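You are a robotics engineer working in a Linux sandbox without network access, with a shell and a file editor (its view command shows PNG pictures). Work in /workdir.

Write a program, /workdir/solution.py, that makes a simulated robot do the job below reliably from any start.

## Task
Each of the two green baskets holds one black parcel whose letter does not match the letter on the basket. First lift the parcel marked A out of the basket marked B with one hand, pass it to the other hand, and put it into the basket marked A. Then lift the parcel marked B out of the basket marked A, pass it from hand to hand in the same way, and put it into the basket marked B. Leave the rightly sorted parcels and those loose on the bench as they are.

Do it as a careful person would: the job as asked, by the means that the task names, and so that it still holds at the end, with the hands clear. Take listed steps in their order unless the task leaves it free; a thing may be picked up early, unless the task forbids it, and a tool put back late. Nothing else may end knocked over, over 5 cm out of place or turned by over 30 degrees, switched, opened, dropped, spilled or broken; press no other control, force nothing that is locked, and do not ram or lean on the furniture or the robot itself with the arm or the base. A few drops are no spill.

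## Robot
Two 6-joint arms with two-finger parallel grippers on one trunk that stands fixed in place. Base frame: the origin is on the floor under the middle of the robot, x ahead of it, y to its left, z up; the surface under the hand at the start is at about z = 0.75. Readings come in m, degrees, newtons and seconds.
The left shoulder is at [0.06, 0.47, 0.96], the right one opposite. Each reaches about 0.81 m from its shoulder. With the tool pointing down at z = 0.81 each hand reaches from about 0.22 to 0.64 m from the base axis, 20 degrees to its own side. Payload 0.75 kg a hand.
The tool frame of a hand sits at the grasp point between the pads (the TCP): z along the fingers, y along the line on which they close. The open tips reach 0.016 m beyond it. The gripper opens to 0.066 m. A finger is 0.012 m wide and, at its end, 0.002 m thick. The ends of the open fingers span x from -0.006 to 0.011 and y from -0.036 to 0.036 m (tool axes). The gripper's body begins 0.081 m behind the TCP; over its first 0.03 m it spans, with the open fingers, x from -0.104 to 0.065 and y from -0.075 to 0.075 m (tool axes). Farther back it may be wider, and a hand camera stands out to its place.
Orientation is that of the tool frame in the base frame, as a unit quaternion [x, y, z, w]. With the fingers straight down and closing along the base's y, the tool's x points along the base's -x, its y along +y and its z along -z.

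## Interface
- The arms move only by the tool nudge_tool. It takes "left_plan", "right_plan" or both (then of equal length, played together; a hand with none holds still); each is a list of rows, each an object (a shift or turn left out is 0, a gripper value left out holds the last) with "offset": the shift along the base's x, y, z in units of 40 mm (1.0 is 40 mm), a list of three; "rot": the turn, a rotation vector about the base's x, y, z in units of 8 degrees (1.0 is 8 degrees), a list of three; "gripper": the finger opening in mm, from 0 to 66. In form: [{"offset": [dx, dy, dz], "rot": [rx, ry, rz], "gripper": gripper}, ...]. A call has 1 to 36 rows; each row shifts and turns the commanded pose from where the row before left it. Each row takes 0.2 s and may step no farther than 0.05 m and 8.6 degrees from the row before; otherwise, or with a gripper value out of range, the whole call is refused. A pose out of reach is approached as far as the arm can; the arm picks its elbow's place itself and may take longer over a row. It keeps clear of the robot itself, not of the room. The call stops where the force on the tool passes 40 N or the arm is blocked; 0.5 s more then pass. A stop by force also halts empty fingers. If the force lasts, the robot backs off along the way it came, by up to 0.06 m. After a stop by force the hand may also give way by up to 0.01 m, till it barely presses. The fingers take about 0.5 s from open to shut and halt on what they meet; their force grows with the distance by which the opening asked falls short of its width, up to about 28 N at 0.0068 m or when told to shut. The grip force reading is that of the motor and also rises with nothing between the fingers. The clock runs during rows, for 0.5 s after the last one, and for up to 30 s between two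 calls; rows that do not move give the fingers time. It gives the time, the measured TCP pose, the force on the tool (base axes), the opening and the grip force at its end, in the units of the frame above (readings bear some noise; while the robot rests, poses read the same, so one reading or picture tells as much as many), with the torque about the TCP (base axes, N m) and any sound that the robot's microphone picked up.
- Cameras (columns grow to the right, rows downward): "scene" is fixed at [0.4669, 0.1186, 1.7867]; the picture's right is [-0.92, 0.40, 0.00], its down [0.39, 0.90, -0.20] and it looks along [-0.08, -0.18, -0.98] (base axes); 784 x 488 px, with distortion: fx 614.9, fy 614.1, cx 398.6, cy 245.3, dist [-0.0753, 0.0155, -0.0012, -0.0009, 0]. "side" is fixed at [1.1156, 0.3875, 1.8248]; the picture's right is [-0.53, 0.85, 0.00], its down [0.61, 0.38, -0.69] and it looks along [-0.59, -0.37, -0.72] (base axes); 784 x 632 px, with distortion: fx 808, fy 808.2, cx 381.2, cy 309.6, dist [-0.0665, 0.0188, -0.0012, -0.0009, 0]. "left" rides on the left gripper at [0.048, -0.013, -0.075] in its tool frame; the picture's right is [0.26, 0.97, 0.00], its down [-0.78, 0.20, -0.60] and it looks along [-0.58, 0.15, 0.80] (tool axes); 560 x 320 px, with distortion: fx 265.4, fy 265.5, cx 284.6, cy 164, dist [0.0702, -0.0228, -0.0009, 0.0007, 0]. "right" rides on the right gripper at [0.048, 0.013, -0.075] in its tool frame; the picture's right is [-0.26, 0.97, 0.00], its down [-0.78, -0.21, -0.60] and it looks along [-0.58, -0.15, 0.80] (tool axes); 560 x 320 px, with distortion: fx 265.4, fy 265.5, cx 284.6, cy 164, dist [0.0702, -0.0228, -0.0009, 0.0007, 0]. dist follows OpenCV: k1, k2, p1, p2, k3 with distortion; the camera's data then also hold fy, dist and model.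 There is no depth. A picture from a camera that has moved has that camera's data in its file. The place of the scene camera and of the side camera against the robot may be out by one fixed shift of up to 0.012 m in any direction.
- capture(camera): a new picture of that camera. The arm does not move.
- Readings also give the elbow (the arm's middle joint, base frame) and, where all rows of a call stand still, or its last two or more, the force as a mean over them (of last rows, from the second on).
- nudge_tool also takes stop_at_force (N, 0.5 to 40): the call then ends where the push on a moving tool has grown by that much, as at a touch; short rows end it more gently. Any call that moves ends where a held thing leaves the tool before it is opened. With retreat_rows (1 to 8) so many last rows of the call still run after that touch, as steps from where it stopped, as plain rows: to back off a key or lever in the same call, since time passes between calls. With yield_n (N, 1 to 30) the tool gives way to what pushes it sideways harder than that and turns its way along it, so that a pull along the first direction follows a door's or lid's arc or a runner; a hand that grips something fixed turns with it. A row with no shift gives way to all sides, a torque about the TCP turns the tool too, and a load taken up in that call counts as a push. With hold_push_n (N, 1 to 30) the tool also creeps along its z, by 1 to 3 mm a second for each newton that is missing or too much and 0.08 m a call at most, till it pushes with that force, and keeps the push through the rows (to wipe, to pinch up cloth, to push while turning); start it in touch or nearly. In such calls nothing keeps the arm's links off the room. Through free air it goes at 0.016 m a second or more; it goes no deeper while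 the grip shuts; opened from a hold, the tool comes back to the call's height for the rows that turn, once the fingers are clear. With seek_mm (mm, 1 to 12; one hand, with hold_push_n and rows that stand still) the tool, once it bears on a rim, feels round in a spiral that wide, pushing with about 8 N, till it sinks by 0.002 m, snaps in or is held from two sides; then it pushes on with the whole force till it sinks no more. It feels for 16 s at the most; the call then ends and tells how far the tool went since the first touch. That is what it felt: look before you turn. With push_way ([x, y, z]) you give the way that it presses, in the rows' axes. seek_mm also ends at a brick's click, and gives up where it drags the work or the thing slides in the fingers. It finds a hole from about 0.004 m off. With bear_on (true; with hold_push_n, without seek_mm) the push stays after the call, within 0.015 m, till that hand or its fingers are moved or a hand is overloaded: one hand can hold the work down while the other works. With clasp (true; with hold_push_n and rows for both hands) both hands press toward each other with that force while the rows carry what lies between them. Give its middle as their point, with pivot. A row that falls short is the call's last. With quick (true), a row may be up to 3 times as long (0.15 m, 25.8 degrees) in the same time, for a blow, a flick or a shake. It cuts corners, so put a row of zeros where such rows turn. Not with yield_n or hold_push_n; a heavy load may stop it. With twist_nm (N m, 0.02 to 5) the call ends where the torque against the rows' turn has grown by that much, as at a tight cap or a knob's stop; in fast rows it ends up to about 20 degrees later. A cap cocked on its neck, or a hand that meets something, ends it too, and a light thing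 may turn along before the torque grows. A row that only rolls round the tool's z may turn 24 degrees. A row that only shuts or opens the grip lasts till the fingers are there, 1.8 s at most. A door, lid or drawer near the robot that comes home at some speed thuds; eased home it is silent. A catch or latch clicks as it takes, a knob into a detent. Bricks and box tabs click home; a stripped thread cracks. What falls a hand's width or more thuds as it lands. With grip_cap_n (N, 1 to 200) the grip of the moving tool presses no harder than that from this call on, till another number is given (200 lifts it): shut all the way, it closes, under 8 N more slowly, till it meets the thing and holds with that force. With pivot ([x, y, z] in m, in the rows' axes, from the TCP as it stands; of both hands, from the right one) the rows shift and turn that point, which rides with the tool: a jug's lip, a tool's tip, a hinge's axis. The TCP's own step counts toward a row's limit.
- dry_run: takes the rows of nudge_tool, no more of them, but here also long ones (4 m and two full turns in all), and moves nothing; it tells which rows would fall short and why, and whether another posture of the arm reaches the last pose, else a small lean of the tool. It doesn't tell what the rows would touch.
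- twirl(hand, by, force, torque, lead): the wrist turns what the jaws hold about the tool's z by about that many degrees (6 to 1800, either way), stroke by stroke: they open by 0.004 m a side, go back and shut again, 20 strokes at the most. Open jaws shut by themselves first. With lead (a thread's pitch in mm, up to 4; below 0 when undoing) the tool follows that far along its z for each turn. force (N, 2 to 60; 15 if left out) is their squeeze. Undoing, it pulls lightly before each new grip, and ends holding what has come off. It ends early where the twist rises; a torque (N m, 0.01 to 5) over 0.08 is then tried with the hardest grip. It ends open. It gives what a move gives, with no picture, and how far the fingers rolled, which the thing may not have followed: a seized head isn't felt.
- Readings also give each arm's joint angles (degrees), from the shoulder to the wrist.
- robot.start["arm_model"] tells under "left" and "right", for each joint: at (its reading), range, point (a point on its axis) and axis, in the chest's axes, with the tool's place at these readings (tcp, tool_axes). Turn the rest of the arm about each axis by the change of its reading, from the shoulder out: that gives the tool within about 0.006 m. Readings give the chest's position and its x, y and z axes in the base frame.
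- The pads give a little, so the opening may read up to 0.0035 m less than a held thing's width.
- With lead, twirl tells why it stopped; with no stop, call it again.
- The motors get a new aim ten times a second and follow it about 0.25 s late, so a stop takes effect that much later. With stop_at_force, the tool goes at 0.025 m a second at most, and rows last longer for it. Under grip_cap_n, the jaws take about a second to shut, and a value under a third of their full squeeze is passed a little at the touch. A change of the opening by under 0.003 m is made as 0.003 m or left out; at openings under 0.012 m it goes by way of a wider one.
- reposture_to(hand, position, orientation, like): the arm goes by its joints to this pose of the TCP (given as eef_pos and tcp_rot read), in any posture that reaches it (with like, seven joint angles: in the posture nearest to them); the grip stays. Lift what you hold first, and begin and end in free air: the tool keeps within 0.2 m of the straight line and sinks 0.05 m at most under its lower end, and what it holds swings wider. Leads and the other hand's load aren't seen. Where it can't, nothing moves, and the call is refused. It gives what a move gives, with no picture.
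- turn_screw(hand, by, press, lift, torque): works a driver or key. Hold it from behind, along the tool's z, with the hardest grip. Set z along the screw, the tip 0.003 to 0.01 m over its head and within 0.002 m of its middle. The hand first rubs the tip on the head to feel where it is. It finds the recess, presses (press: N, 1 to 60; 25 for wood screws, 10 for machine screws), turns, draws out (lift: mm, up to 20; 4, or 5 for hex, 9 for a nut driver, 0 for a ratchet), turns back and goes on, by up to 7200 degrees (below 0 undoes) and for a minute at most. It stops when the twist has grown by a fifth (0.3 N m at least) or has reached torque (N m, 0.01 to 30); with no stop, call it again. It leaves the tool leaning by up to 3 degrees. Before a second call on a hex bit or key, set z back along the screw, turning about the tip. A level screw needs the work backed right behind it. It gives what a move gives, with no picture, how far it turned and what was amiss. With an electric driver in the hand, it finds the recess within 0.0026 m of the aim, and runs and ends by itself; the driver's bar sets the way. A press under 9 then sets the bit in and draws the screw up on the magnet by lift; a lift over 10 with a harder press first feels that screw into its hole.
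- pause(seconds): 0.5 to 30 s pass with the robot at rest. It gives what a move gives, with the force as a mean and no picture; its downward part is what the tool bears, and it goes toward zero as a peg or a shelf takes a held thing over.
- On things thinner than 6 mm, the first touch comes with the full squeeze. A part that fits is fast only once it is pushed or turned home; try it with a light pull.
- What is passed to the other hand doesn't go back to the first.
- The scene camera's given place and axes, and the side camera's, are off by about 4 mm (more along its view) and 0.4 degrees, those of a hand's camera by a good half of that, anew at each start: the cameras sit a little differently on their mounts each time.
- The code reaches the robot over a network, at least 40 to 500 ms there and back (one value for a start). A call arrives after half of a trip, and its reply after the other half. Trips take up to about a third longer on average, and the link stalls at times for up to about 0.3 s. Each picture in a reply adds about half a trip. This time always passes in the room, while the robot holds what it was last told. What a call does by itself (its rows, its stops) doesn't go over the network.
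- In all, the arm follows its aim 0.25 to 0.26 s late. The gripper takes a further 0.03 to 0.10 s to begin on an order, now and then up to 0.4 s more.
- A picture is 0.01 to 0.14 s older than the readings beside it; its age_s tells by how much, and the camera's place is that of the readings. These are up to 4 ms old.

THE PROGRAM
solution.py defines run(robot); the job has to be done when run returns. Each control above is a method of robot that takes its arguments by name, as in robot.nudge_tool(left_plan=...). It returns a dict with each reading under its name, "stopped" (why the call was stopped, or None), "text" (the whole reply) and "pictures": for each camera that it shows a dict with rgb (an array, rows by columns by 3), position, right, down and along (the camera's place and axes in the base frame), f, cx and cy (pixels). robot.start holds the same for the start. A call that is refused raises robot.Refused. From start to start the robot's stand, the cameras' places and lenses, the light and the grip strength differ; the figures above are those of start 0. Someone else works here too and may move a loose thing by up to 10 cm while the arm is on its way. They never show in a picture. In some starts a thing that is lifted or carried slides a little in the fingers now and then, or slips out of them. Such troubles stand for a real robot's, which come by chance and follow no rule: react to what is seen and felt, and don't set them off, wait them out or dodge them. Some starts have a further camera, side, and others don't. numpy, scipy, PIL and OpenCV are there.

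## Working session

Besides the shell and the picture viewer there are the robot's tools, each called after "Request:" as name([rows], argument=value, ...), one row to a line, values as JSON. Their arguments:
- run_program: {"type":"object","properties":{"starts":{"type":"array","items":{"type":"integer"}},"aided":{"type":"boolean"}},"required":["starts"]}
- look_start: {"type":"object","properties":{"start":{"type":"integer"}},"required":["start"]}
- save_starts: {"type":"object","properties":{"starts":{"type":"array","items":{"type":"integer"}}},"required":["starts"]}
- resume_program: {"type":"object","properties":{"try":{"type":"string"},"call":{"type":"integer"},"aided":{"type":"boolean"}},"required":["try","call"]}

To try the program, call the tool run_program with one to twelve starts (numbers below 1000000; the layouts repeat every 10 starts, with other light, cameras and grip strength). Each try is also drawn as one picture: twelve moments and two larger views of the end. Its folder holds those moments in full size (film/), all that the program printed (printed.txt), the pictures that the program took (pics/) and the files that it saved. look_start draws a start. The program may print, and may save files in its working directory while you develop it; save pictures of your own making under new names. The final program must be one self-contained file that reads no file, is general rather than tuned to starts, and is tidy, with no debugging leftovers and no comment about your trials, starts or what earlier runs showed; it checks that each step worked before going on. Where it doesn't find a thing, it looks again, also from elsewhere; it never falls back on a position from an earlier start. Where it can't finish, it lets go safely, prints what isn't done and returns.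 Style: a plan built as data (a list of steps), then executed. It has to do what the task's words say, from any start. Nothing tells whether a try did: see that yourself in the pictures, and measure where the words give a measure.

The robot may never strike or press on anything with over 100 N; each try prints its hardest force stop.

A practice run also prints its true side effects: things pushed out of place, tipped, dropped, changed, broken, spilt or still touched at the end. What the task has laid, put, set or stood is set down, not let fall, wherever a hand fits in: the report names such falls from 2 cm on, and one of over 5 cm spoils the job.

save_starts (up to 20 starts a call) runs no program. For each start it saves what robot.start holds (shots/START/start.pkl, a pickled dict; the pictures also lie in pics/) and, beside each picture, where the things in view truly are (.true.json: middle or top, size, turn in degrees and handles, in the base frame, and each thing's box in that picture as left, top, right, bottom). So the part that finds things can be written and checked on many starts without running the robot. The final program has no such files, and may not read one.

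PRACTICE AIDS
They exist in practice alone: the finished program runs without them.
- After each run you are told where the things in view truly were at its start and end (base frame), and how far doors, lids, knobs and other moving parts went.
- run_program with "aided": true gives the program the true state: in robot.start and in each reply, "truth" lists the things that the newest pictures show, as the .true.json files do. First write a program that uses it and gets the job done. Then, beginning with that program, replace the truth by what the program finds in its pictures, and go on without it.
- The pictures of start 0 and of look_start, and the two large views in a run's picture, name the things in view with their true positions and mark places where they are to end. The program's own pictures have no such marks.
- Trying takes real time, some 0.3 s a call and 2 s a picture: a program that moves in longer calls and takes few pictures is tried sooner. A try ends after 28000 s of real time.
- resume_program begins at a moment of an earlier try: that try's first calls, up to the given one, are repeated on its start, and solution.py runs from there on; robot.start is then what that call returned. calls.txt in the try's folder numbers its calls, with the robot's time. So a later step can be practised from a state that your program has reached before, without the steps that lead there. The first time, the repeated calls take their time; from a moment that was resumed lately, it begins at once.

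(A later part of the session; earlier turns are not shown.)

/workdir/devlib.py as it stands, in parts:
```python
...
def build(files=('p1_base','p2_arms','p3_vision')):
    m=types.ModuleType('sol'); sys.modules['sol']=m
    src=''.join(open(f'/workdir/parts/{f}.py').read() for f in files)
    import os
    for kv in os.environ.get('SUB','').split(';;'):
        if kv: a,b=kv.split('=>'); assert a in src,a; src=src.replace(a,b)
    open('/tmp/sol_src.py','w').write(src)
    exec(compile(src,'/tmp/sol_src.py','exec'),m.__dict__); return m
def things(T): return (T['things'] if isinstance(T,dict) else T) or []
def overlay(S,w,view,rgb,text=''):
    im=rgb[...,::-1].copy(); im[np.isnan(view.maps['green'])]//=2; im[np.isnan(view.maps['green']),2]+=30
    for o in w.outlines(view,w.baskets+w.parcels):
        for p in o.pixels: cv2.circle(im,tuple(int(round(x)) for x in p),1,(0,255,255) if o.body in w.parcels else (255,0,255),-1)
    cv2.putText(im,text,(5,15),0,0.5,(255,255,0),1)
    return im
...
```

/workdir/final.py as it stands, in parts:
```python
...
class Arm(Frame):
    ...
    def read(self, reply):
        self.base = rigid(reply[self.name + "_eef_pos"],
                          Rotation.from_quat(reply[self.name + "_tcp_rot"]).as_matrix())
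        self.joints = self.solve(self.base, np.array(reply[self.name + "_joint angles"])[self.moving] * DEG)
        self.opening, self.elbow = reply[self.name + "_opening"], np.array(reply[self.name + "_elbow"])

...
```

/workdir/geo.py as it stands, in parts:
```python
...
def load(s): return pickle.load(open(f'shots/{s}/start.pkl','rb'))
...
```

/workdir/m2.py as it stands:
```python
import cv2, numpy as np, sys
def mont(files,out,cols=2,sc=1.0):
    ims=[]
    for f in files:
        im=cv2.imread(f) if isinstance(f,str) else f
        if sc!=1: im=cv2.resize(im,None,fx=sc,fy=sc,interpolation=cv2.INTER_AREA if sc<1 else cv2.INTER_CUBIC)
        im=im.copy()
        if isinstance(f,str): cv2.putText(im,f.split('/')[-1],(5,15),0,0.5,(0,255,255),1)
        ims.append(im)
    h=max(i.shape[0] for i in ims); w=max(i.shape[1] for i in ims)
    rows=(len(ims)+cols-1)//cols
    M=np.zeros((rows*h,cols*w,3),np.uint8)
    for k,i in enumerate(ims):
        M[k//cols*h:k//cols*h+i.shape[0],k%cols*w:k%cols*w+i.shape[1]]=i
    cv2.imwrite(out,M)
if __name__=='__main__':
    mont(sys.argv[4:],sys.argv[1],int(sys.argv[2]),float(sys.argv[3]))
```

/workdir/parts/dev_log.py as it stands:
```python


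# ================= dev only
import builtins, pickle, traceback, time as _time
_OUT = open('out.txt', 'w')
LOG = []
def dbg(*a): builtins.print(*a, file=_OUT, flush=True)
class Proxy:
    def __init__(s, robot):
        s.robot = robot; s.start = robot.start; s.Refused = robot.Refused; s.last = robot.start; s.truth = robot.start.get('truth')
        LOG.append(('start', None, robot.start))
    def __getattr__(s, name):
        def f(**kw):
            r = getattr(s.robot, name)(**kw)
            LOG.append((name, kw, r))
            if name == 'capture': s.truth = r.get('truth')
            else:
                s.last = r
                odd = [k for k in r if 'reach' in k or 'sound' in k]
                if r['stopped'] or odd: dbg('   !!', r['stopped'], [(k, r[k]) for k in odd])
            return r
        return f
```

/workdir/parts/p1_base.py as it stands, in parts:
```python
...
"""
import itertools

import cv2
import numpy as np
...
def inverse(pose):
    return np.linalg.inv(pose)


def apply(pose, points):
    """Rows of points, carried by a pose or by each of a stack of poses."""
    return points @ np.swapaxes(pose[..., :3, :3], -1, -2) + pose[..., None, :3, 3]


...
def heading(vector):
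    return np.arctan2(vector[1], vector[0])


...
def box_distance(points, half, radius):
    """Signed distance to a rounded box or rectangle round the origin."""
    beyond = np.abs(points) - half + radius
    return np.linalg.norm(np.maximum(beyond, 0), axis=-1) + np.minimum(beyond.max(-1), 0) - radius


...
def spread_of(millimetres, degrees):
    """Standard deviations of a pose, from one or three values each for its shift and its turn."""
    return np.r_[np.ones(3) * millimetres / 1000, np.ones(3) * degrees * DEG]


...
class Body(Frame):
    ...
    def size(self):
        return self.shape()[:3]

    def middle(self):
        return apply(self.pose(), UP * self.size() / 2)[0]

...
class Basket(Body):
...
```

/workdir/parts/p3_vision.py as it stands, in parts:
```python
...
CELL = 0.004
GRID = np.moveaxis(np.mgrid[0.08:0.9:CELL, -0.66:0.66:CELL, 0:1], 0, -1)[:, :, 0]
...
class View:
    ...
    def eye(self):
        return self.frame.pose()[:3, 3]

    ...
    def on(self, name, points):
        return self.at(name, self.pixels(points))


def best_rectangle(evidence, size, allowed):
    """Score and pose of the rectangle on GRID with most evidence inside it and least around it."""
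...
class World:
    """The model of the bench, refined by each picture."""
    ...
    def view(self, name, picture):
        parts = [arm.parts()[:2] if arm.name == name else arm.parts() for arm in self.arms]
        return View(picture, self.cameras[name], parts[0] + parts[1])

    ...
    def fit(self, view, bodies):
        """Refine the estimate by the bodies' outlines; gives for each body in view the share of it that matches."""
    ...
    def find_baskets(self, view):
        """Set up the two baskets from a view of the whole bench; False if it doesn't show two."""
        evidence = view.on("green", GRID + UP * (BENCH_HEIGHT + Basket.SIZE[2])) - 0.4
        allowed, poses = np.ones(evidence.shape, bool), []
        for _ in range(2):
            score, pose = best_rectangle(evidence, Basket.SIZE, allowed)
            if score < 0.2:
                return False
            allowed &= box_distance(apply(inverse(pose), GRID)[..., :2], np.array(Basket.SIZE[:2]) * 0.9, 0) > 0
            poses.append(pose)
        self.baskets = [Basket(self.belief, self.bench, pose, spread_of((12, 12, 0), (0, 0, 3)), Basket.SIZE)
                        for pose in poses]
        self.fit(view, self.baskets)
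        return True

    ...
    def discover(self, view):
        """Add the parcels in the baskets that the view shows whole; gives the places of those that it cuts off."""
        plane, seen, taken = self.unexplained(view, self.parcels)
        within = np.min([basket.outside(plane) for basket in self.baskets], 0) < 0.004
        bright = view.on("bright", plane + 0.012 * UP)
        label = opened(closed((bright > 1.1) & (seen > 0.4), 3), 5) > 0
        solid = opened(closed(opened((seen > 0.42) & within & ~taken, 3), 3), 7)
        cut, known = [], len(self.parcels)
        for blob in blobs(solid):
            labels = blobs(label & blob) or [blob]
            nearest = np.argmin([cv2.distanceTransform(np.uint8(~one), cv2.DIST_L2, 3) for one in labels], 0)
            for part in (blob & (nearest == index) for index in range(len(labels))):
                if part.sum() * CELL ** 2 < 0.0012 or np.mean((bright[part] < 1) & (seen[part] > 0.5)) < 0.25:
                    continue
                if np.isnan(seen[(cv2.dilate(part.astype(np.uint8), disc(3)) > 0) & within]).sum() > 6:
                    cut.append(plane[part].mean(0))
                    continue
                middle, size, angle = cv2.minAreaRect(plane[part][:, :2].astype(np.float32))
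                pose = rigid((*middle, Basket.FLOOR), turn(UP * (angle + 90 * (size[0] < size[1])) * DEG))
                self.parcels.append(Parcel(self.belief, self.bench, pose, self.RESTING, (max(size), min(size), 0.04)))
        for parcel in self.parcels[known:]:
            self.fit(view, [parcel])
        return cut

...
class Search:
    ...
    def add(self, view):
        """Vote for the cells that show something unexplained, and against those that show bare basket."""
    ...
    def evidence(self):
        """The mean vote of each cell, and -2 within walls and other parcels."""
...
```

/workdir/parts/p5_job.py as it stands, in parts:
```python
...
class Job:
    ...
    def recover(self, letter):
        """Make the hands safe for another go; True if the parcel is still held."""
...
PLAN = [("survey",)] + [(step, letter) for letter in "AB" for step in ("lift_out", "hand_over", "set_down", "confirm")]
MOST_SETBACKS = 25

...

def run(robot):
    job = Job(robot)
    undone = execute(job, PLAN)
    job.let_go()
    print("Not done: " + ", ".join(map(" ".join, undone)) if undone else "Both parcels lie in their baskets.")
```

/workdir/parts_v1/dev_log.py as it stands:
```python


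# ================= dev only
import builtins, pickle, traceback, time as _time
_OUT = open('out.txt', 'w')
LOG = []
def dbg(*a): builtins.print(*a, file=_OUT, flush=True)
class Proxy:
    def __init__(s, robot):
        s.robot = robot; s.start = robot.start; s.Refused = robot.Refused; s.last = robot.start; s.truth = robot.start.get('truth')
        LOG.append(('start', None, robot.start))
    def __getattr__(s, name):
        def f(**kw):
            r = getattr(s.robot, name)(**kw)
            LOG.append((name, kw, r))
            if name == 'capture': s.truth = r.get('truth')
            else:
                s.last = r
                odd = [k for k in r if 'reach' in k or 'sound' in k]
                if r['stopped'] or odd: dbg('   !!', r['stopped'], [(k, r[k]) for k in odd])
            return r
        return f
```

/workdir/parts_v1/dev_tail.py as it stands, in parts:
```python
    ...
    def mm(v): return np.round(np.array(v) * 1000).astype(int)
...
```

Request:
run_program(starts=[120,121], aided=true)

```text
start 120: the program ran to its end; ended at 397 s after 261 calls; force stops 0; side effects: none; picture: runs/019_start120/film.png
truly, at the start (base frame, m): 11 by 5 by 3 cm boxed parcel middle [0.42, -0.13, 0.77], turned -90.0 degrees; basket middle [0.48, 0.13, 0.799], turned -90.0 degrees; 11 by 5 by 4 cm bundled parcel middle [0.47, 0.11, 0.775], turned -90.0 degrees; basket middle [0.48, -0.151, 0.8], turned -90.0 degrees; 11 by 7 by 5 cm bundled parcel middle [0.371, 0.081, 0.778], turned -91.0 degrees; parcel scale tare button middle [0.364, 0.305, 0.769], slid to -0.0 (shut 0.0, open 0.002); 13 by 7 by 5 cm bundled parcel middle [0.55, -0.192, 0.778], turned -92.0 degrees; 8 by 6 by 3 cm boxed parcel middle [0.575, 0.185,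 0.767], turned -90.0 degrees; parcel scale middle [0.45, 0.36, 0.759], turned -90.0 degrees; 13 by 6 by 4 cm bundled parcel middle [0.576, -0.391, 0.772], turned -62.0 degrees
truly, at the end (base frame, m): 11 by 5 by 3 cm boxed parcel middle [0.42, -0.13, 0.77], turned -90.0 degrees; basket middle [0.48, 0.13, 0.799], turned -90.0 degrees; 11 by 5 by 4 cm bundled parcel middle [0.47, 0.11, 0.775], turned -90.0 degrees; basket middle [0.48, -0.151, 0.8], turned -90.0 degrees; unsealed soft mailer middle [0.42, 0.618, 0.765], turned -90.0 degrees; parcel scale middle [0.45, 0.36, 0.759], turned -90.0 degrees; parcel scale tare button middle [0.364, 0.305, 0.769], slid to -0.0 (shut 0.0, open 0.002); 13 by 6 by 4 cm bundled parcel middle [0.576, -0.391, 0.772], turned -62.0 degrees; label printer print key middle [0.652, 0.6, 0.833], slid to -0.0 (shut 0.0, open 0.002); 10 by 8 by 4 cm soft parcel middle [0.65, -0.543, 0.768], turned -55.0 degrees; label printer power key middle [0.652, 0.68, 0.833], slid to -0.0 (shut 0.0, open 0.002); 13 by 7 by 5 cm bundled parcel middle [0.55, -0.192, 0.778], turned -92.0 degrees; 11 by 7 by 3 cm soft parcel middle [0.682, -0.364, 0.763], turned -133.0 degrees; 8 by 6 by 3 cm boxed parcel middle [0.575, 0.185, 0.767], turned -90.0 degrees; 9 by 7 by 4 cm soft parcel middle [0.731, -0.48, 0.783], turned -23.0 degrees
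truly, parts that move: parcel scale tare button slides from 0 (shut) to 2 (open) mm: -0 at the start, -0 to -0 on the way, -0 at the end; label printer print key slides from 0 (shut) to 2 (open) mm: -0 at the start, -0 to -0 on the way, -0 at the end; label printer power key slides from 0 (shut) to 2 (open) mm: -0 at the start, -0 to -0 on the way, -0 at the end
survey: the two baskets are not in view
survey: the two baskets are not in view
survey: the two baskets are not in view
survey: the two baskets are not in view
survey: the two baskets are not in view
survey: the two baskets are not in view
survey: the two baskets are not in view
survey: the two baskets are not in view
survey: the two baskets are not in view
survey: the two baskets are not in view
survey: the two baskets are not in view
survey: the two baskets are not in view
survey: the two baskets are not in view
survey: the two baskets are not in view
survey: the two baskets are not in view
survey: the two baskets are not in view
survey: the two baskets are not in view
survey: the two baskets are not in view
survey: the two baskets are not in view
survey: the two baskets are not in view
survey: the two baskets are not in view
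survey: the two baskets are not in view
survey: the two baskets are not in view
survey: the two baskets are not in view
survey: the two baskets are not in view
survey: the two baskets are not in view
Not done: survey, lift_out A, hand_over A, set_down A, confirm A, lift_out B, hand_over B, set_down B, confirm B

start 121: the program ran to its end; ended at 1766 s after 843 calls; force stops 0; side effects: none; picture: runs/019_start121/film.png
truly, at the start (base frame, m): 11 by 5 by 3 cm boxed parcel middle [0.42, -0.18, 0.77], turned -90.0 degrees; basket middle [0.48, 0.08, 0.799], turned -90.0 degrees; 11 by 5 by 4 cm bundled parcel middle [0.47, 0.06, 0.775], turned -90.0 degrees; basket middle [0.48, -0.201, 0.8], turned -90.0 degrees; 11 by 7 by 5 cm bundled parcel middle [0.371, 0.031, 0.778], turned -91.0 degrees; parcel scale tare button middle [0.364, 0.255, 0.769], slid to -0.0 (shut 0.0, open 0.002); 8 by 6 by 3 cm boxed parcel middle [0.575, 0.135, 0.767], turned -90.0 degrees; 13 by 7 by 5 cm bundled parcel middle [0.55, -0.242, 0.778], turned -92.0 degrees; parcel scale middle [0.45, 0.31, 0.759], turned -90.0 degrees
truly, at the end (base frame, m): 11 by 5 by 3 cm boxed parcel middle [0.42, -0.18, 0.77], turned -90.0 degrees; basket middle [0.48, 0.08, 0.799], turned -90.0 degrees; 11 by 5 by 4 cm bundled parcel middle [0.47, 0.06, 0.775], turned -90.0 degrees; basket middle [0.48, -0.201, 0.8], turned -90.0 degrees; unsealed soft mailer middle [0.42, 0.568, 0.765], turned -90.0 degrees; parcel scale middle [0.45, 0.31, 0.759], turned -90.0 degrees; parcel scale tare button middle [0.364, 0.255, 0.769], slid to -0.0 (shut 0.0, open 0.002); 13 by 6 by 4 cm bundled parcel middle [0.576, -0.441, 0.772], turned -62.0 degrees; 13 by 7 by 5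 cm bundled parcel middle [0.55, -0.242, 0.778], turned -92.0 degrees; 10 by 8 by 4 cm soft parcel middle [0.65, -0.593, 0.768], turned -55.0 degrees; 11 by 7 by 3 cm soft parcel middle [0.682, -0.414, 0.763], turned -133.0 degrees; label printer middle [0.717, 0.59, 0.791], turned -90.0 degrees
truly, parts that move: parcel scale tare button slides from 0 (shut) to 2 (open) mm: -0 at the start, -0 to -0 on the way, -0 at the end; label printer print key slides from 0 (shut) to 2 (open) mm: -0 at the start, -0 to -0 on the way, -0 at the end
survey: the two baskets are not in view
survey: no misplaced parcel marked A is in view
survey: no misplaced parcel marked A is in view
survey: no misplaced parcel marked A is in view
survey: no misplaced parcel marked A is in view
survey: no misplaced parcel marked A is in view
survey: no misplaced parcel marked A is in view
survey: no misplaced parcel marked A is in view
survey: no misplaced parcel marked A is in view
survey: no misplaced parcel marked A is in view
survey: no misplaced parcel marked A is in view
survey: no misplaced parcel marked A is in view
survey: no misplaced parcel marked A is in view
survey: no misplaced parcel marked A is in view
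survey: no misplaced parcel marked A is in view
survey: no misplaced parcel marked A is in view
survey: no misplaced parcel marked A is in view
survey: no misplaced parcel marked A is in view
survey: no misplaced parcel marked A is in view
survey: no misplaced parcel marked A is in view
survey: no misplaced parcel marked A is in view
survey: no misplaced parcel marked A is in view
survey: no misplaced parcel marked A is in view
survey: no misplaced parcel marked A is in view
survey: no misplaced parcel marked A is in view
survey: no misplaced parcel marked A is in view
Not done: survey, lift_out A, hand_over A, set_down A, confirm A, lift_out B, hand_over B, set_down B, confirm B
```

View /workdir/view/a.png

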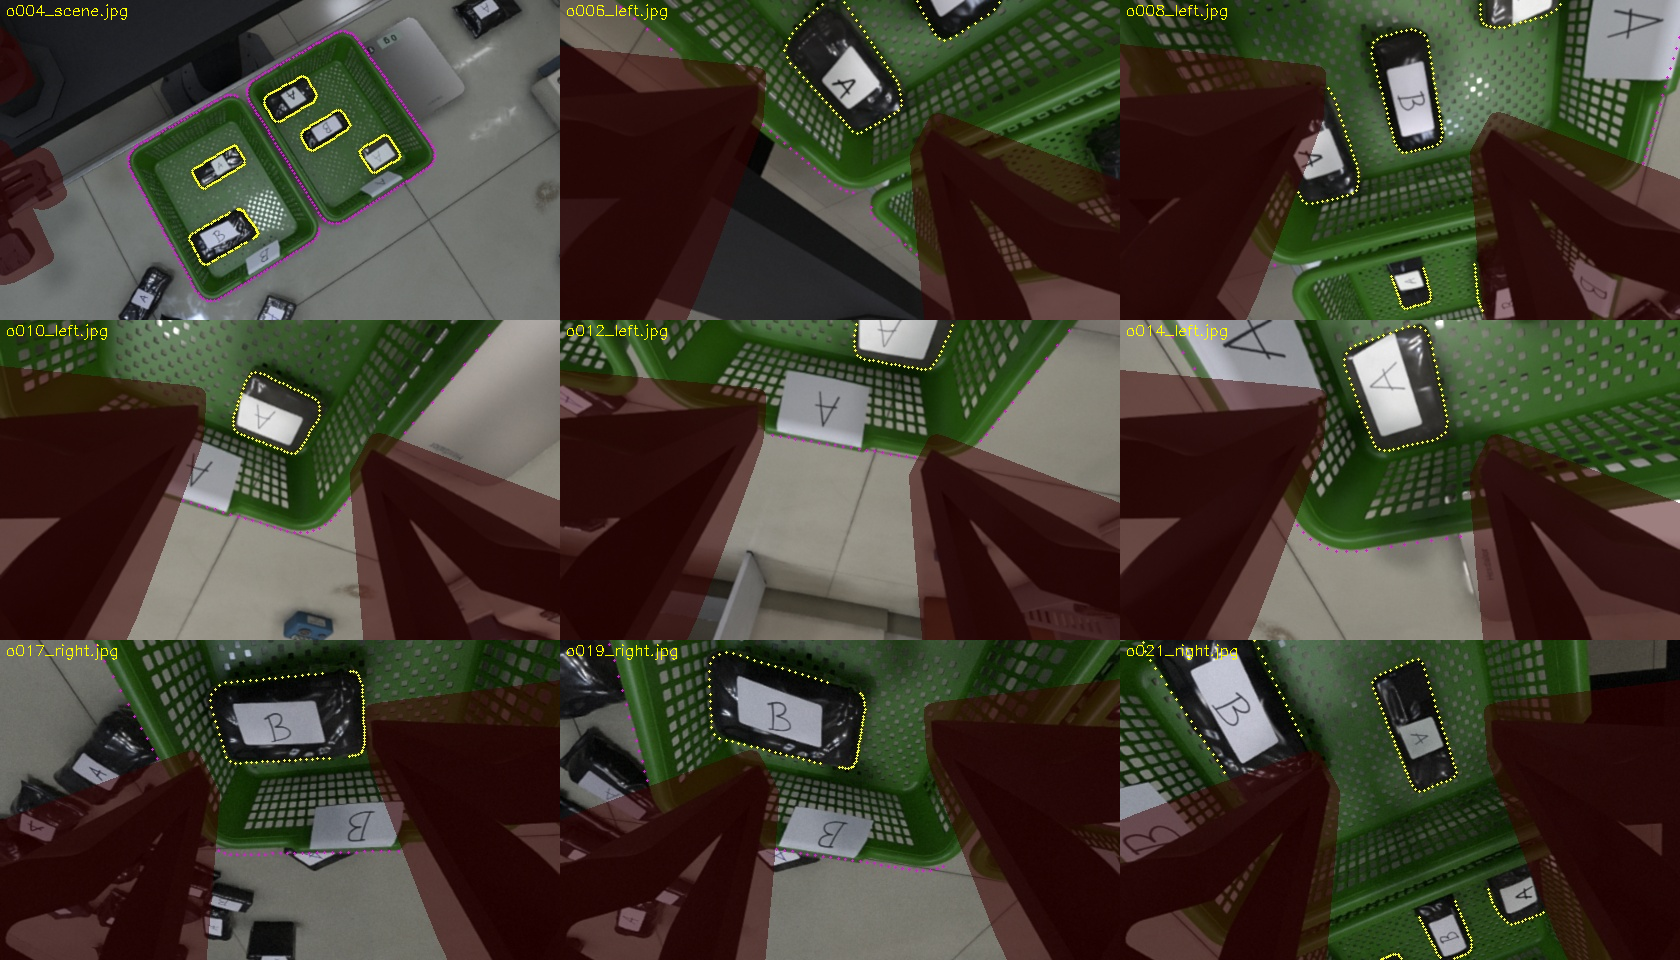

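```bash
cd /workdir && cat > t_ov.py <<'EOF'
from devlib import *
S=build(('p1_base','p2_arms','p3_vision','p4_plan','p5_job')); ims=[]
for f in ('019_start120','019_start121'):
    L=pickle.load(open(f'runs/{f}/log.pkl','rb')); w=S.World(L[0][2]); k=0
    for n,kw,r in L[1:]:
        if n=='nudge_tool':
            for a in w.arms: a.read(r)
        elif kw['camera'] in S.HANDS:
            v=w.view(kw['camera'],r['pictures'][kw['camera']]); ims.append(overlay(S,w,v,r['pictures'][kw['camera']]['rgb'],f))
            e=v.on('green',S.GRID+S.UP*0.85); im=np.dstack([np.nan_to_num(e,nan=0.3)*255]*3).astype(np.uint8); ims.append(cv2.resize(im,(560,320))); k+=1
            print(f,kw,v.eye(),r.get(kw['camera']+'_eef_pos'))
            if k==2: break
mont(ims,'view/a.png',4)
EOF
python t_ov.py; grep rectangle runs/019_start120/out.txt | head -6;  grep rectangle runs/019_start121/out.txt | head -6
```

```text
019_start120 {'camera': 'left'} [0.25842104 0.2041739  1.26874797] None
019_start120 {'camera': 'right'} [ 0.25664418 -0.20331263  1.26857348] None
019_start121 {'camera': 'left'} [0.25853627 0.20487983 1.26779302] None
019_start121 {'camera': 'right'} [ 0.25868389 -0.20856204  1.26806042] None
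    rectangle 0.40 [512  84]
    rectangle 0.15 [ 456 -228]
    rectangle 0.38 [516  36]
    rectangle 0.11 [ 456 -264]
    rectangle 0.40 [512  84]
    rectangle 0.14 [ 456 -228]
    rectangle 0.40 [512  48]
    rectangle 0.15 [ 524 -256]
    rectangle 0.37 [516  48]
    rectangle 0.12 [ 468 -252]
    rectangle 0.39 [512  48]
    rectangle 0.13 [ 524 -256]
```

View /workdir/view/a.png

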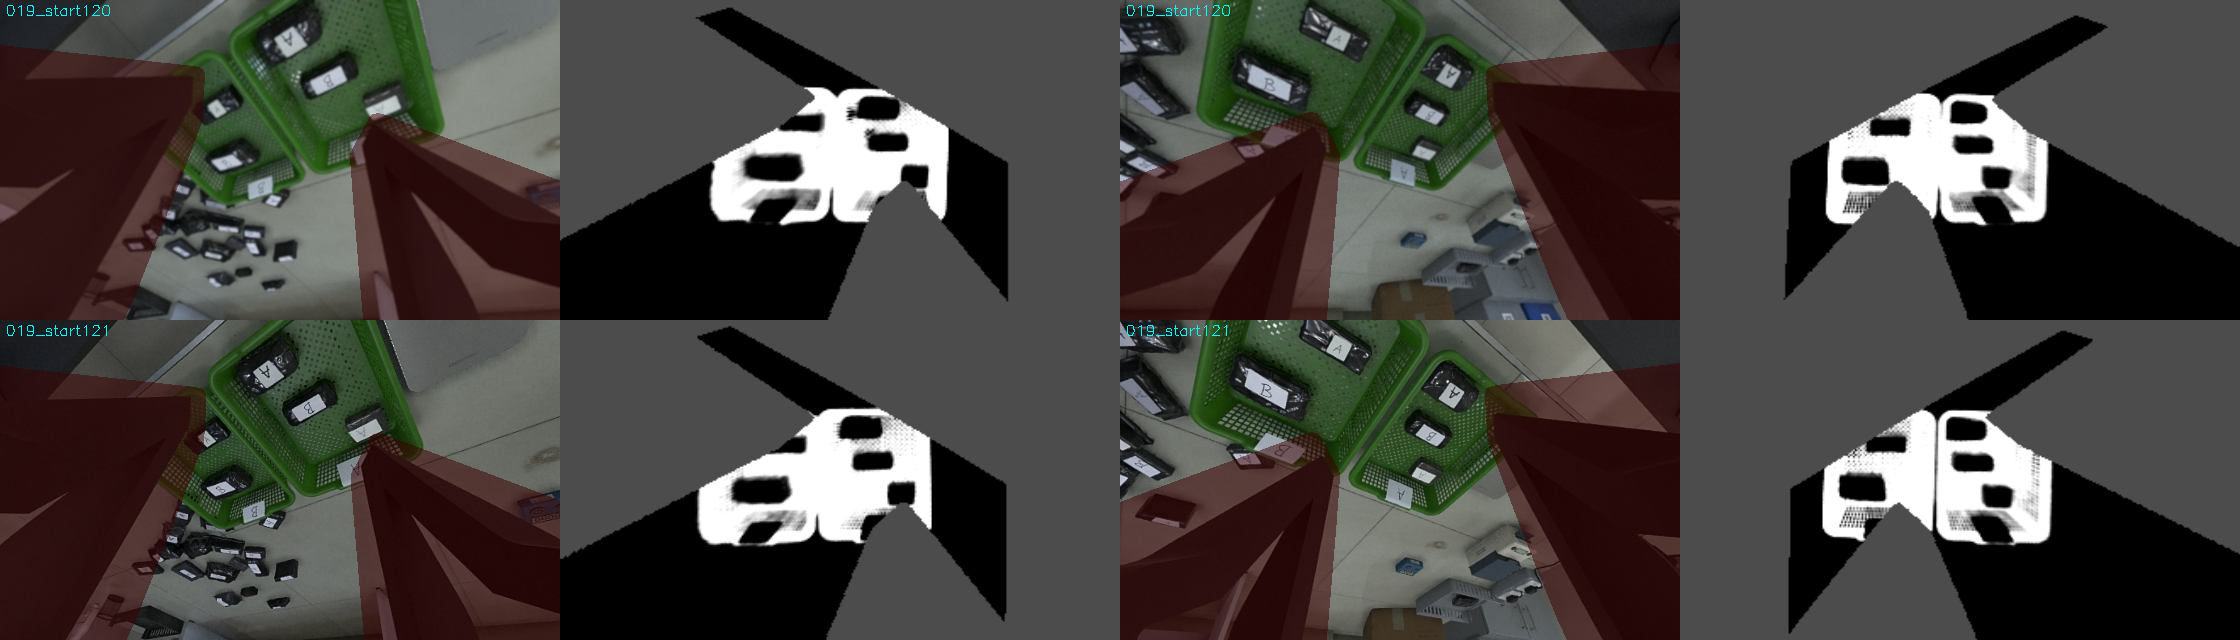

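```bash
cd /workdir && python - <<'EOF'
s=open('parts/p3_vision.py').read()
old=s[s.index("        allowed, poses = np.ones(evidence.shape, bool), []"):s.index("        self.fit(view, self.baskets)\n")]
s=s.replace(old,'''        untried, pairs = np.ones(evidence.shape, bool), []
        for _ in range(5):
            score, pose = best_rectangle(evidence, Basket.SIZE, untried)
            local = apply(inverse(pose), GRID)[..., :2]
            beside = box_distance(local, np.array(Basket.SIZE[:2]) * 0.95, 0) > 0
            other_score, other_pose = best_rectangle(evidence, Basket.SIZE, beside)
            pairs.append((min(score, other_score), pose, other_pose))
            untried &= np.linalg.norm(local, axis=-1) > 0.05
        score, *poses = max(pairs, key=lambda pair: pair[0])
        if score < 0.2:
            return False
        self.baskets = [Basket(self.belief, self.bench, pose, spread_of((20, 20, 0), (0, 0, 4)), Basket.SIZE)
                        for pose in poses]
''')
s=s.replace('''            for part in (blob & (nearest == index) for index in range(len(labels))):
''','''            parts = [blob & (nearest == index) for index in range(len(labels))]
            for part in parts if min(map(np.sum, parts)) * CELL ** 2 > 0.0035 else [blob]:
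''')
open('parts/p3_vision.py','w').write(s)

s=open('parts/p5_job.py').read()
old=s[s.index("MOST_SETBACKS = 25"):s.index("def run(robot):")]
s=s.replace(old,'''MOST_SETBACKS = {"survey": 2, "lift_out": 14, "hand_over": 8, "set_down": 8, "confirm": 4}


def execute(job, plan):
    """Work through the plan; gives the steps left undone. With a parcel out of hand, it goes back to lifting that."""
    index, upset, setbacks = 0, False, Counter()
    while index < len(plan) and setbacks[plan[index]] <= MOST_SETBACKS[plan[index][0]]:
        letter = plan[index][1:]
        try:
            if upset and letter and not job.recover(*letter):
                index = plan.index(("lift_out", *letter))
            getattr(job, plan[index][0])(*letter)
            index, upset = index + 1, False
        except Trouble as trouble:
            print(f"{' '.join(plan[index])}: {trouble}")
            setbacks[plan[index]] += 1
            upset = True
    return plan[index:]


''')
open('parts/p5_job.py','w').write(s)
s=open('parts/p1_base.py').read()
s=s.replace("import itertools\n","import itertools\nfrom collections import Counter\n")
open('parts/p1_base.py','w').write(s)
EOF
cat > t_first.py <<'EOF'
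# baskets and parcels from the first pictures of logged runs, each camera on its own
from devlib import *
import glob
S=build(('p1_base','p2_arms','p3_vision','p4_plan','p5_job')); mm=lambda v:np.round(np.array(v)*1000).astype(int)
for f in sorted(sum([glob.glob(a) for a in sys.argv[1:]],[])):
    L=pickle.load(open(f+'/log.pkl','rb')); T=things(L[0][2].get('truth') or []); seen=set(); last=L[0][2]
    for n,kw,r in L[1:14]:
        if n=='nudge_tool': last=r; continue
        c=kw['camera']
        if c in seen or (c!='scene' and '019' not in f): continue
        seen.add(c); w=S.World(L[0][2])
        for a in w.arms: a.read(last)
        v=w.view(c,r['pictures'][c]); t0=time.process_time(); ok=w.find_baskets(v); cut=w.discover(v) if ok else []
        B=[t for t in T if t['name']=='basket']
        print(f[5:],c,ok,round(time.process_time()-t0,1),[(mm(min((b.middle()-t['centre'] for t in B),key=np.linalg.norm))[:2].tolist(),round(np.degrees(S.heading(b.pose()[:3,0])))) for b in w.baskets if B],sorted(tuple(mm(p.size()[:2]).tolist()) for p in w.parcels),len(cut))
EOF
(python t_first.py 'runs/01[1-3]*' > /tmp/a.txt 2>&1 &); python t_first.py 'runs/01[4-79]*' > /tmp/b.txt 2>&1; sleep 8; cat /tmp/a.txt /tmp/b.txt
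```

```text
011_start2 scene True 2.6 [([0, 3], 0), ([0, -3], 0)] [(74, 57), (103, 46), (106, 47), (109, 61), (129, 67)] 0
011_start3 scene True 2.5 [([8, 10], -1), ([9, 5], 0)] [(75, 58), (105, 46), (105, 47), (109, 61), (128, 68)] 0
011_start5 scene True 3.2 [([5, -8], 0), ([4, -13], 0)] [(71, 58), (105, 46), (108, 60), (109, 42), (125, 67)] 0
011_start6 scene True 2.9 [([1, 12], -1), ([3, 6], 0)] [(72, 58), (105, 47), (108, 45), (108, 59), (121, 68)] 0
012_start10 scene True 3.9 [([-6, -2], 0), ([-5, -7], 0)] [(71, 58), (105, 47), (108, 44), (109, 60), (123, 69)] 0
012_start11 scene True 2.5 [([-2, 12], 0), ([-2, 6], 0)] [(72, 59), (104, 48), (107, 45), (108, 60), (127, 68)] 0
012_start12 scene True 2.2 [([-3, 3], 0), ([-2, -3], 0)] [(106, 47), (108, 44), (109, 61), (129, 67)] 1
012_start13 scene True 2.4 [([1, -4], 0), ([1, 2], 0)] [(73, 55), (105, 46), (107, 46), (110, 62), (125, 68)] 0
012_start4 scene True 4.6 [([7, 4], 0), ([5, -2], 0)] [(57, 72), (105, 46), (107, 44), (109, 62), (122, 65)] 0
012_start7 scene True 2.5 [([-8, 9], 0), ([-9, 3], 0)] [(75, 59), (105, 47), (106, 49), (109, 61), (129, 68)] 0
012_start8 scene True 3.3 [([18, 0], 0), ([18, 5], 0)] [(71, 59), (104, 49), (107, 47), (109, 60), (125, 68)] 0
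012_start9 scene True 3.0 [([-4, -9], 0), ([-6, -3], -1)] [(67, 58), (102, 47), (108, 44), (124, 69)] 1
013_start100 scene True 3.8 [([11, -4], 0), ([11, 1], 0)] [(70, 59), (104, 47), (108, 60), (109, 44), (123, 69)] 0
013_start101 scene True 2.7 [([-11, -13], 0), ([-8, -6], 0)] [(73, 58), (104, 47), (109, 43), (125, 69)] 1
013_start102 scene True 2.7 [([7, 1], 0), ([9, 6], 0)] [(69, 59), (104, 48), (108, 44), (108, 59), (125, 68)] 0
013_start103 scene True 2.5 [([-5, 10], 0), ([-4, 5], 0)] [(71, 59), (105, 49), (106, 47), (109, 61), (124, 69)] 0
013_start104 scene True 2.9 [([3, -9], 0), ([4, -3], 0)] [(68, 58), (103, 46), (106, 58), (108, 44), (127, 68)] 0
014_start105 scene True 3.1 [([4, -8], 0), ([3, -2], 0)] [(69, 59), (104, 48), (107, 59), (108, 45), (125, 68)] 0
014_start106 scene True 2.5 [([6, -3], 0), ([6, 4], 0)] [(72, 57), (103, 46), (108, 43), (110, 62), (126, 68)] 0
014_start107 scene True 2.4 [([5, 6], -1), ([7, 0], 0)] [(72, 59), (105, 48), (106, 47), (109, 60), (124, 68)] 0
014_start108 scene True 2.7 [([-10, 2], 0), ([-9, -4], 0)] [(73, 60), (105, 48), (106, 46), (109, 61), (129, 67)] 0
014_start109 scene True 2.5 [([8, -14], 0), ([7, -8], 0)] [(67, 58), (103, 47), (108, 44), (125, 69)] 1
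014_start110 scene True 2.8 [([-13, 12], 0), ([-14, 7], 0)] [(76, 59), (105, 47), (105, 48), (107, 61), (126, 68)] 0
015_start105 scene True 2.6 [([4, -8], 0), ([3, -2], 0)] [(69, 59), (104, 48), (107, 59), (108, 45), (125, 68)] 0
015_start106 scene True 3.7 [([6, -3], 0), ([6, 4], 0)] [(72, 57), (103, 46), (108, 43), (110, 62), (126, 68)] 0
015_start107 scene True 4.9 [([5, 6], -1), ([7, 0], 0)] [(72, 59), (105, 49), (107, 47), (109, 60), (124, 68)] 0
015_start108 scene True 2.8 [([-10, 2], 0), ([-9, -4], 0)] [(73, 60), (105, 48), (106, 46), (109, 61), (129, 67)] 0
016_start111 scene True 2.9 [([-12, 4], 0), ([-12, 9], 0)] [(76, 59), (104, 48), (107, 46), (109, 63), (129, 68)] 0
016_start112 scene True 2.6 [([3, 1], 0), ([3, -5], 0)] [(104, 47), (109, 45), (109, 63), (125, 67)] 1
016_start113 scene True 2.5 [([-3, 21], 0), ([-5, 20], 0)] [(75, 58), (104, 47), (106, 61), (108, 46), (130, 68)] 0
016_start114 scene True 4.2 [([6, -11], 0), ([7, -5], 0)] [(59, 71), (103, 48), (108, 60), (109, 46), (125, 69)] 0
016_start115 scene True 3.1 [([8, -10], 0), ([8, -4], 0)] [(67, 58), (103, 47), (104, 58), (107, 45), (124, 69)] 0
016_start117 scene True 2.4 [([-13, -5], 0), ([-11, 0], 0)] [(72, 59), (106, 46), (107, 45), (110, 63), (124, 68)] 0
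017_start112 scene True 2.4 [([3, 1], 0), ([3, -5], 0)] [(104, 47), (109, 45), (109, 63), (125, 67)] 1
017_start118 scene True 2.3 [([-2, 19], 0), ([-2, 14], 0)] [(103, 47), (106, 46), (109, 60), (122, 68)] 1
017_start119 scene True 2.4 [([-5, -9], 0), ([-6, -4], 0)] [(72, 58), (104, 47), (108, 46), (110, 62), (125, 68)] 0
019_start120 scene True 2.4 [([9, -2], 0), ([9, 4], 0)] [(71, 59), (103, 48), (108, 46), (108, 60), (125, 68)] 0
019_start120 side True 2.3 [([37, -10], 0), ([68, -45], -90)] [(104, 106), (109, 52)] 1
019_start120 left False 2.0 [] [] 0
019_start120 right False 1.9 [] [] 0
019_start121 scene True 2.4 [([-7, 13], 0), ([-8, 8], 0)] [(106, 46), (107, 44), (109, 61), (126, 67)] 0
019_start121 side True 2.2 [([-31, -20], -85), ([-1, 11], 0)] [(107, 50)] 3
019_start121 left False 1.9 [] [] 0
019_start121 right True 2.3 [([-7, 0], -1), ([-9, 15], -74)] [(72, 58), (103, 46), (124, 70)] 2
```

```bash
cd /workdir && ls && cat build.sh && wc -l parts/*.py && cat parts/p1_base.py
```

```text
build.sh
chk.py
devlib.py
dump.py
dump2.py
final.py
geo.py
kin.py
lg.sh
lslog.py
lt.py
m2.py
mont.py
motion_dev.py
ov.py
parts
parts_v1
pics
probe1.py
runs
seg_dev.py
shots
solution.py
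start0
t_disc.py
t_first.py
t_force.py
t_let.py
t_ov.py
t_place.py
t_plan.py
t_rim.py
t_seq.py
t_side.py
t_stat.py
t_sum.py
t_survey.py
t_tr.py
t_truth.py
t_zoom.py
view
#!/bin/bash
cd /workdir; cat parts/p[1-5]_*.py > final.py
if [ "$1" = final ]; then cp final.py solution.py; else cat final.py parts/dev_log.py parts/dev_tail.py > solution.py; fi
if [ "$1" = fault ]; then cat parts/dev_fault.py >> solution.py; echo "FAULT_KINDS = $2; FAULT_SEED = ${3:-0}" >> solution.py; fi
(cd /tmp && python -c "
import sys; sys.path.insert(0,'/workdir'); import solution; print(len(solution.HAND_POINTS),'hand points')") && wc -l final.py
   51 parts/dev_fault.py
   22 parts/dev_log.py
   78 parts/dev_tail.py
  261 parts/p1_base.py
  198 parts/p2_arms.py
  520 parts/p3_vision.py
  177 parts/p4_plan.py
  379 parts/p5_job.py
 1686 total
"""Sort two misplaced parcels: each is lifted out, passed to the other hand and set down.

Baskets, parcels, hands and cameras form one uncertain model that every picture refines.
Grips and resting places are searched for in that model, and every step checks its outcome.
"""
import itertools
from collections import Counter

import cv2
import numpy as np
from numpy.lib.stride_tricks import sliding_window_view
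from scipy.ndimage import grey_opening, map_coordinates, maximum_filter1d, uniform_filter
from scipy.spatial import ConvexHull
from scipy.spatial.transform import Rotation

HANDS = ("left", "right")
UP = np.array([0.0, 0.0, 1.0])
DEG = np.pi / 180
BENCH_HEIGHT = 0.75
RANDOM = np.random.default_rng(1)


class Trouble(Exception):
    """A step did not work out."""


# ---------------------------------------------------------------- geometry

def turn(vector):
    """Rotation matrix (or a stack of them) of a rotation vector."""
    vector = np.asarray(vector, float)
    return cv2.Rodrigues(vector)[0] if vector.ndim == 1 else Rotation.from_rotvec(vector).as_matrix()


def turn_of(matrix):
    return Rotation.from_matrix(matrix).as_rotvec()


def about(axis, angles):
    return turn(np.multiply.outer(angles, np.eye(3)[axis]))


def rigid(position=(0, 0, 0), rotation=np.eye(3)):
    """Homogeneous pose (or a stack of them)."""
    pose = np.zeros(np.broadcast_shapes(np.shape(position)[:-1], np.shape(rotation)[:-2]) + (4, 4))
    pose[..., :3, :3], pose[..., :3, 3], pose[..., 3, 3] = rotation, position, 1
    return pose


def shifted(pose, offset):
    return rigid(offset) @ pose


def inverse(pose):
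    return np.linalg.inv(pose)


def apply(pose, points):
    """Rows of points, carried by a pose or by each of a stack of poses."""
    return points @ np.swapaxes(pose[..., :3, :3], -1, -2) + pose[..., None, :3, 3]


def unit(vectors):
    return vectors / np.maximum(np.linalg.norm(vectors, axis=-1, keepdims=True), 1e-12)


def heading(vector):
    return np.arctan2(vector[1], vector[0])


def ramp(value, low, high):
    return np.clip((value - low) / (high - low), 0, 1)


def box_distance(points, half, radius):
    """Signed distance to a rounded box or rectangle round the origin."""
    beyond = np.abs(points) - half + radius
    return np.linalg.norm(np.maximum(beyond, 0), axis=-1) + np.minimum(beyond.max(-1), 0) - radius


def box_corners(low, high):
    return np.array(list(itertools.product(*zip(low, high))), float)


def spread_of(millimetres, degrees):
    """Standard deviations of a pose, from one or three values each for its shift and its turn."""
    return np.r_[np.ones(3) * millimetres / 1000, np.ones(3) * degrees * DEG]


def minimise(cost, low, high, draws=3000, near=None):
    """The cheapest numbers between low and high that a shrinking random search finds, and their cost."""
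    low, high = np.array(low), np.array(high)
    trials = RANDOM.uniform(low, high, (draws, len(low))) if near is None else np.clip([near], low, high)
    for scale in (0.08, 0.06, 0.04, 0.03, 0.02, 0.012, 0.007, 0.0)[0 if near is None else 3:]:
        costs = np.concatenate([cost(batch) for batch in np.array_split(trials, len(trials) // 600 + 1)])
        best = trials[np.argsort(costs)[:30]]
        offspring = np.resize(best, (450, len(low))) + RANDOM.normal(size=(450, len(low))) * (high - low) * scale
        trials = np.vstack([best, np.clip(offspring, low, high)])
    return best[0], costs.min()


# ---------------------------------------------------------------- the uncertain model

class Belief:
    """Mean and covariance of the corrections to all poses and sizes."""

    def __init__(self):
        self.mean, self.cov = np.zeros(0), np.zeros((0, 0))

    def add(self, spread):
        slots = len(self.mean) + np.arange(len(spread))
        self.mean, self.cov = np.pad(self.mean, (0, len(slots))), np.pad(self.cov, (0, len(slots)))
        self.loosen(slots, spread)
        return slots

    def loosen(self, slots, spread):
        self.cov[slots, slots] += np.square(spread)

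    def couple(self, slots, change):
        """Loosen the slots by one unknown multiple of a joint change."""
        self.cov[np.ix_(slots, slots)] += np.outer(change, change)

    def observe(self, slot, surprise, noise):
        """Take in a direct measurement that differs by surprise from the estimate."""
        gain = self.cov[slot] / (self.cov[slot, slot] + noise ** 2)
        self.mean, self.cov = self.mean + gain * surprise, self.cov - np.outer(gain, self.cov[slot])

    def forget(self, slots, spread, keep=0.0):
        self.mean[slots] *= keep
        self.cov[slots] *= keep
        self.cov[:, slots] *= keep
        self.loosen(slots, np.sqrt(1 - keep ** 2) * spread)


class Frame:
    """An uncertain pose that rides on a parent frame."""

    def __init__(self, belief, parent, base, spread):
        self.belief, self.parent, self.base = belief, parent, base
        self.slots = belief.add(spread)

    def attach(self, parent, base, spread):
        self.parent, self.base = parent, base
        self.belief.forget(self.slots, spread)

    def local(self, state=None):
        change = (self.belief.mean if state is None else state)[self.slots]
        return self.base @ rigid(change[:3], turn(change[3:]))

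    def pose(self, state=None):
        return self.parent.pose(state) @ self.local(state) if self.parent else self.local(state)

    def depends_on(self):
        return list(self.slots) + (self.parent.depends_on() if self.parent else [])


class Body(Frame):
    """A convex thing with its origin under its middle and its x along its length."""

    def __init__(self, belief, parent, base, spread, size):
        super().__init__(belief, parent, base, spread)
        self.nominal, self.shape_slots = np.r_[size, self.ROUNDING], belief.add(self.SHAPE_SPREAD)
        self.looks_like_a = 0.0

    def shape(self, state=None):
        """Length, width, height and the radius of the corners."""
        return self.nominal + (self.belief.mean if state is None else state)[self.shape_slots]

    def size(self):
        return self.shape()[:3]

    def middle(self):
        return apply(self.pose(), UP * self.size() / 2)[0]

    def vertices(self, state=None):
        shape = self.shape(state)
        return apply(self.pose(state), self.CORNERS * shape[:3] + self.CURVES * shape[3] + self.INSETS)

    def depends_on(self):
        return super().depends_on() + list(self.shape_slots)

    def evidence(self, letter):
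        return self.looks_like_a if letter == "A" else -self.looks_like_a

    def outline(self, eye):
        """Points of the outline seen from eye, as weights of the vertices, and their outward normals."""
        vertices, pose, size = self.vertices(), self.pose(), self.size()
        near = np.clip(apply(inverse(pose), eye)[0], size * (-0.5, -0.5, 0), size * (0.5, 0.5, 1))
        axes = np.linalg.svd((apply(pose, near) - eye))[2]
        seen = (vertices - eye) @ axes.T
        ring = cv2.convexHull((seen[:, 1:] / seen[:, :1]).astype(np.float32), returnPoints=False).ravel()
        start, end = ring, np.roll(ring, -1)
        sides = vertices[end] - vertices[start]
        lengths = np.linalg.norm(np.cross(sides, unit(vertices[start] - eye)), axis=1)
        marks = (np.arange(self.SAMPLES) + 0.5) / self.SAMPLES * lengths.sum()
        side = np.searchsorted(np.cumsum(lengths), marks)
        rest = ((np.cumsum(lengths)[side] - marks) / lengths[side])[:, None]
        weights = np.eye(len(vertices))[start[side]] * rest + np.eye(len(vertices))[end[side]] * (1 - rest)
        normals = unit(np.cross(sides, vertices[start] - eye))[side]
        return weights, normals * np.sign(normals @ (eye - self.middle()))[:, None]

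    def in_line(self, eye, points, margin):
        """Which lines of sight through the points meet this body's box."""
        local = inverse(self.pose() @ rigid(UP * self.size() / 2))
        origin, half = apply(local, eye), self.size() / 2 + margin
        rays = apply(local, points) - origin + 1e-12
        first, second = (-half - origin) / rays, (half - origin) / rays
        return np.maximum(np.minimum(first, second).max(1), 0) < np.maximum(first, second).min(1)


class Parcel(Body):
    SAMPLES, ROUNDING, SHAPE_SPREAD, INSETS = 64, 0.008, (0.012, 0.01, 0.01, 0.003), 0
    SIGNS = np.repeat(box_corners((-1, -1, -1), (1, 1, 1)), 7, axis=0)
    CORNERS = (SIGNS + UP) / 2
    CURVES = SIGNS * (np.tile(unit(box_corners((0, 0, 0), (1, 1, 1))[1:]), (8, 1)) - 1)
    BULK = np.array(list(itertools.product(*(np.linspace(-0.44, 0.44, count) for count in (9, 4, 4))))) + UP / 2

    def distance(self, points):
        half = self.size() / 2
        return box_distance(apply(inverse(self.pose()), points) - UP * half, half, 0.003)


class Basket(Body):
    SAMPLES, ROUNDING, SHAPE_SPREAD = 160, 0.034, (0.003, 0.003, 0.001, 0.002)
    SIZE, RIM, TAPER, FLOOR = (0.336, 0.266, 0.099), 0.013, 0.016, 0.004
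    ARCS = (np.repeat(np.arange(4), 5) + np.tile(np.linspace(0.001, 0.999, 5), 4)) * np.pi / 2
    RING = np.c_[np.cos(ARCS), np.sin(ARCS), np.zeros(20)]
    CORNERS = np.vstack([np.sign(RING) / 2 + UP, np.sign(RING) / 2 + UP, np.sign(RING) / 2])
    CURVES = np.tile(RING - np.sign(RING), (3, 1))
    INSETS = -np.vstack([0.007 * RING, 0 * RING + 0.008 * UP, np.sign(RING) * (RIM + TAPER - 0.003)])
    card, card_half, card_clarity = None, None, 0.0

    def outside(self, points):
        """How far points lie outside the inner face of the wall (below 0: within it)."""
        local, size = apply(inverse(self.pose()), points), self.size()
        taper = self.TAPER * (1 - ramp(local[..., 2], 0, size[2]))
        return box_distance(local[..., :2], size[:2] / 2 - self.RIM, self.ROUNDING - self.RIM / 2) + taper

    def contains(self, point):
        return self.outside(point)[0] < 0

    def top(self):
        return self.pose()[2, 3] + self.size()[2]

    def walls(self):
        """A point high on the inside of each wall, the one farthest from the robot first."""
        reach = self.size() / 2 - self.RIM
        points = apply(self.pose(), np.array([(1, 0, 2), (-1, 0, 2), (0, 1, 2), (0, -1, 2)]) * reach)
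        return points[np.argsort(-points[:, 0])]

    def note_card(self, middle, axis, clarity):
        """Keep the place of the letter card, on a wall across the given axis, from its clearest view."""
        if clarity >= self.card_clarity:
            self.card, self.card_clarity = apply(inverse(self.pose()), middle)[0], clarity
            self.card_half = np.where(np.arange(3) == axis, 0.006, (0.04, 0.04, 0.028))

    def card_corners(self):
        return apply(self.pose(), box_corners(self.card - self.card_half, self.card + self.card_half))

    def card_distance(self, points):
        return box_distance(apply(inverse(self.pose()), points) - self.card, self.card_half, 0)
```

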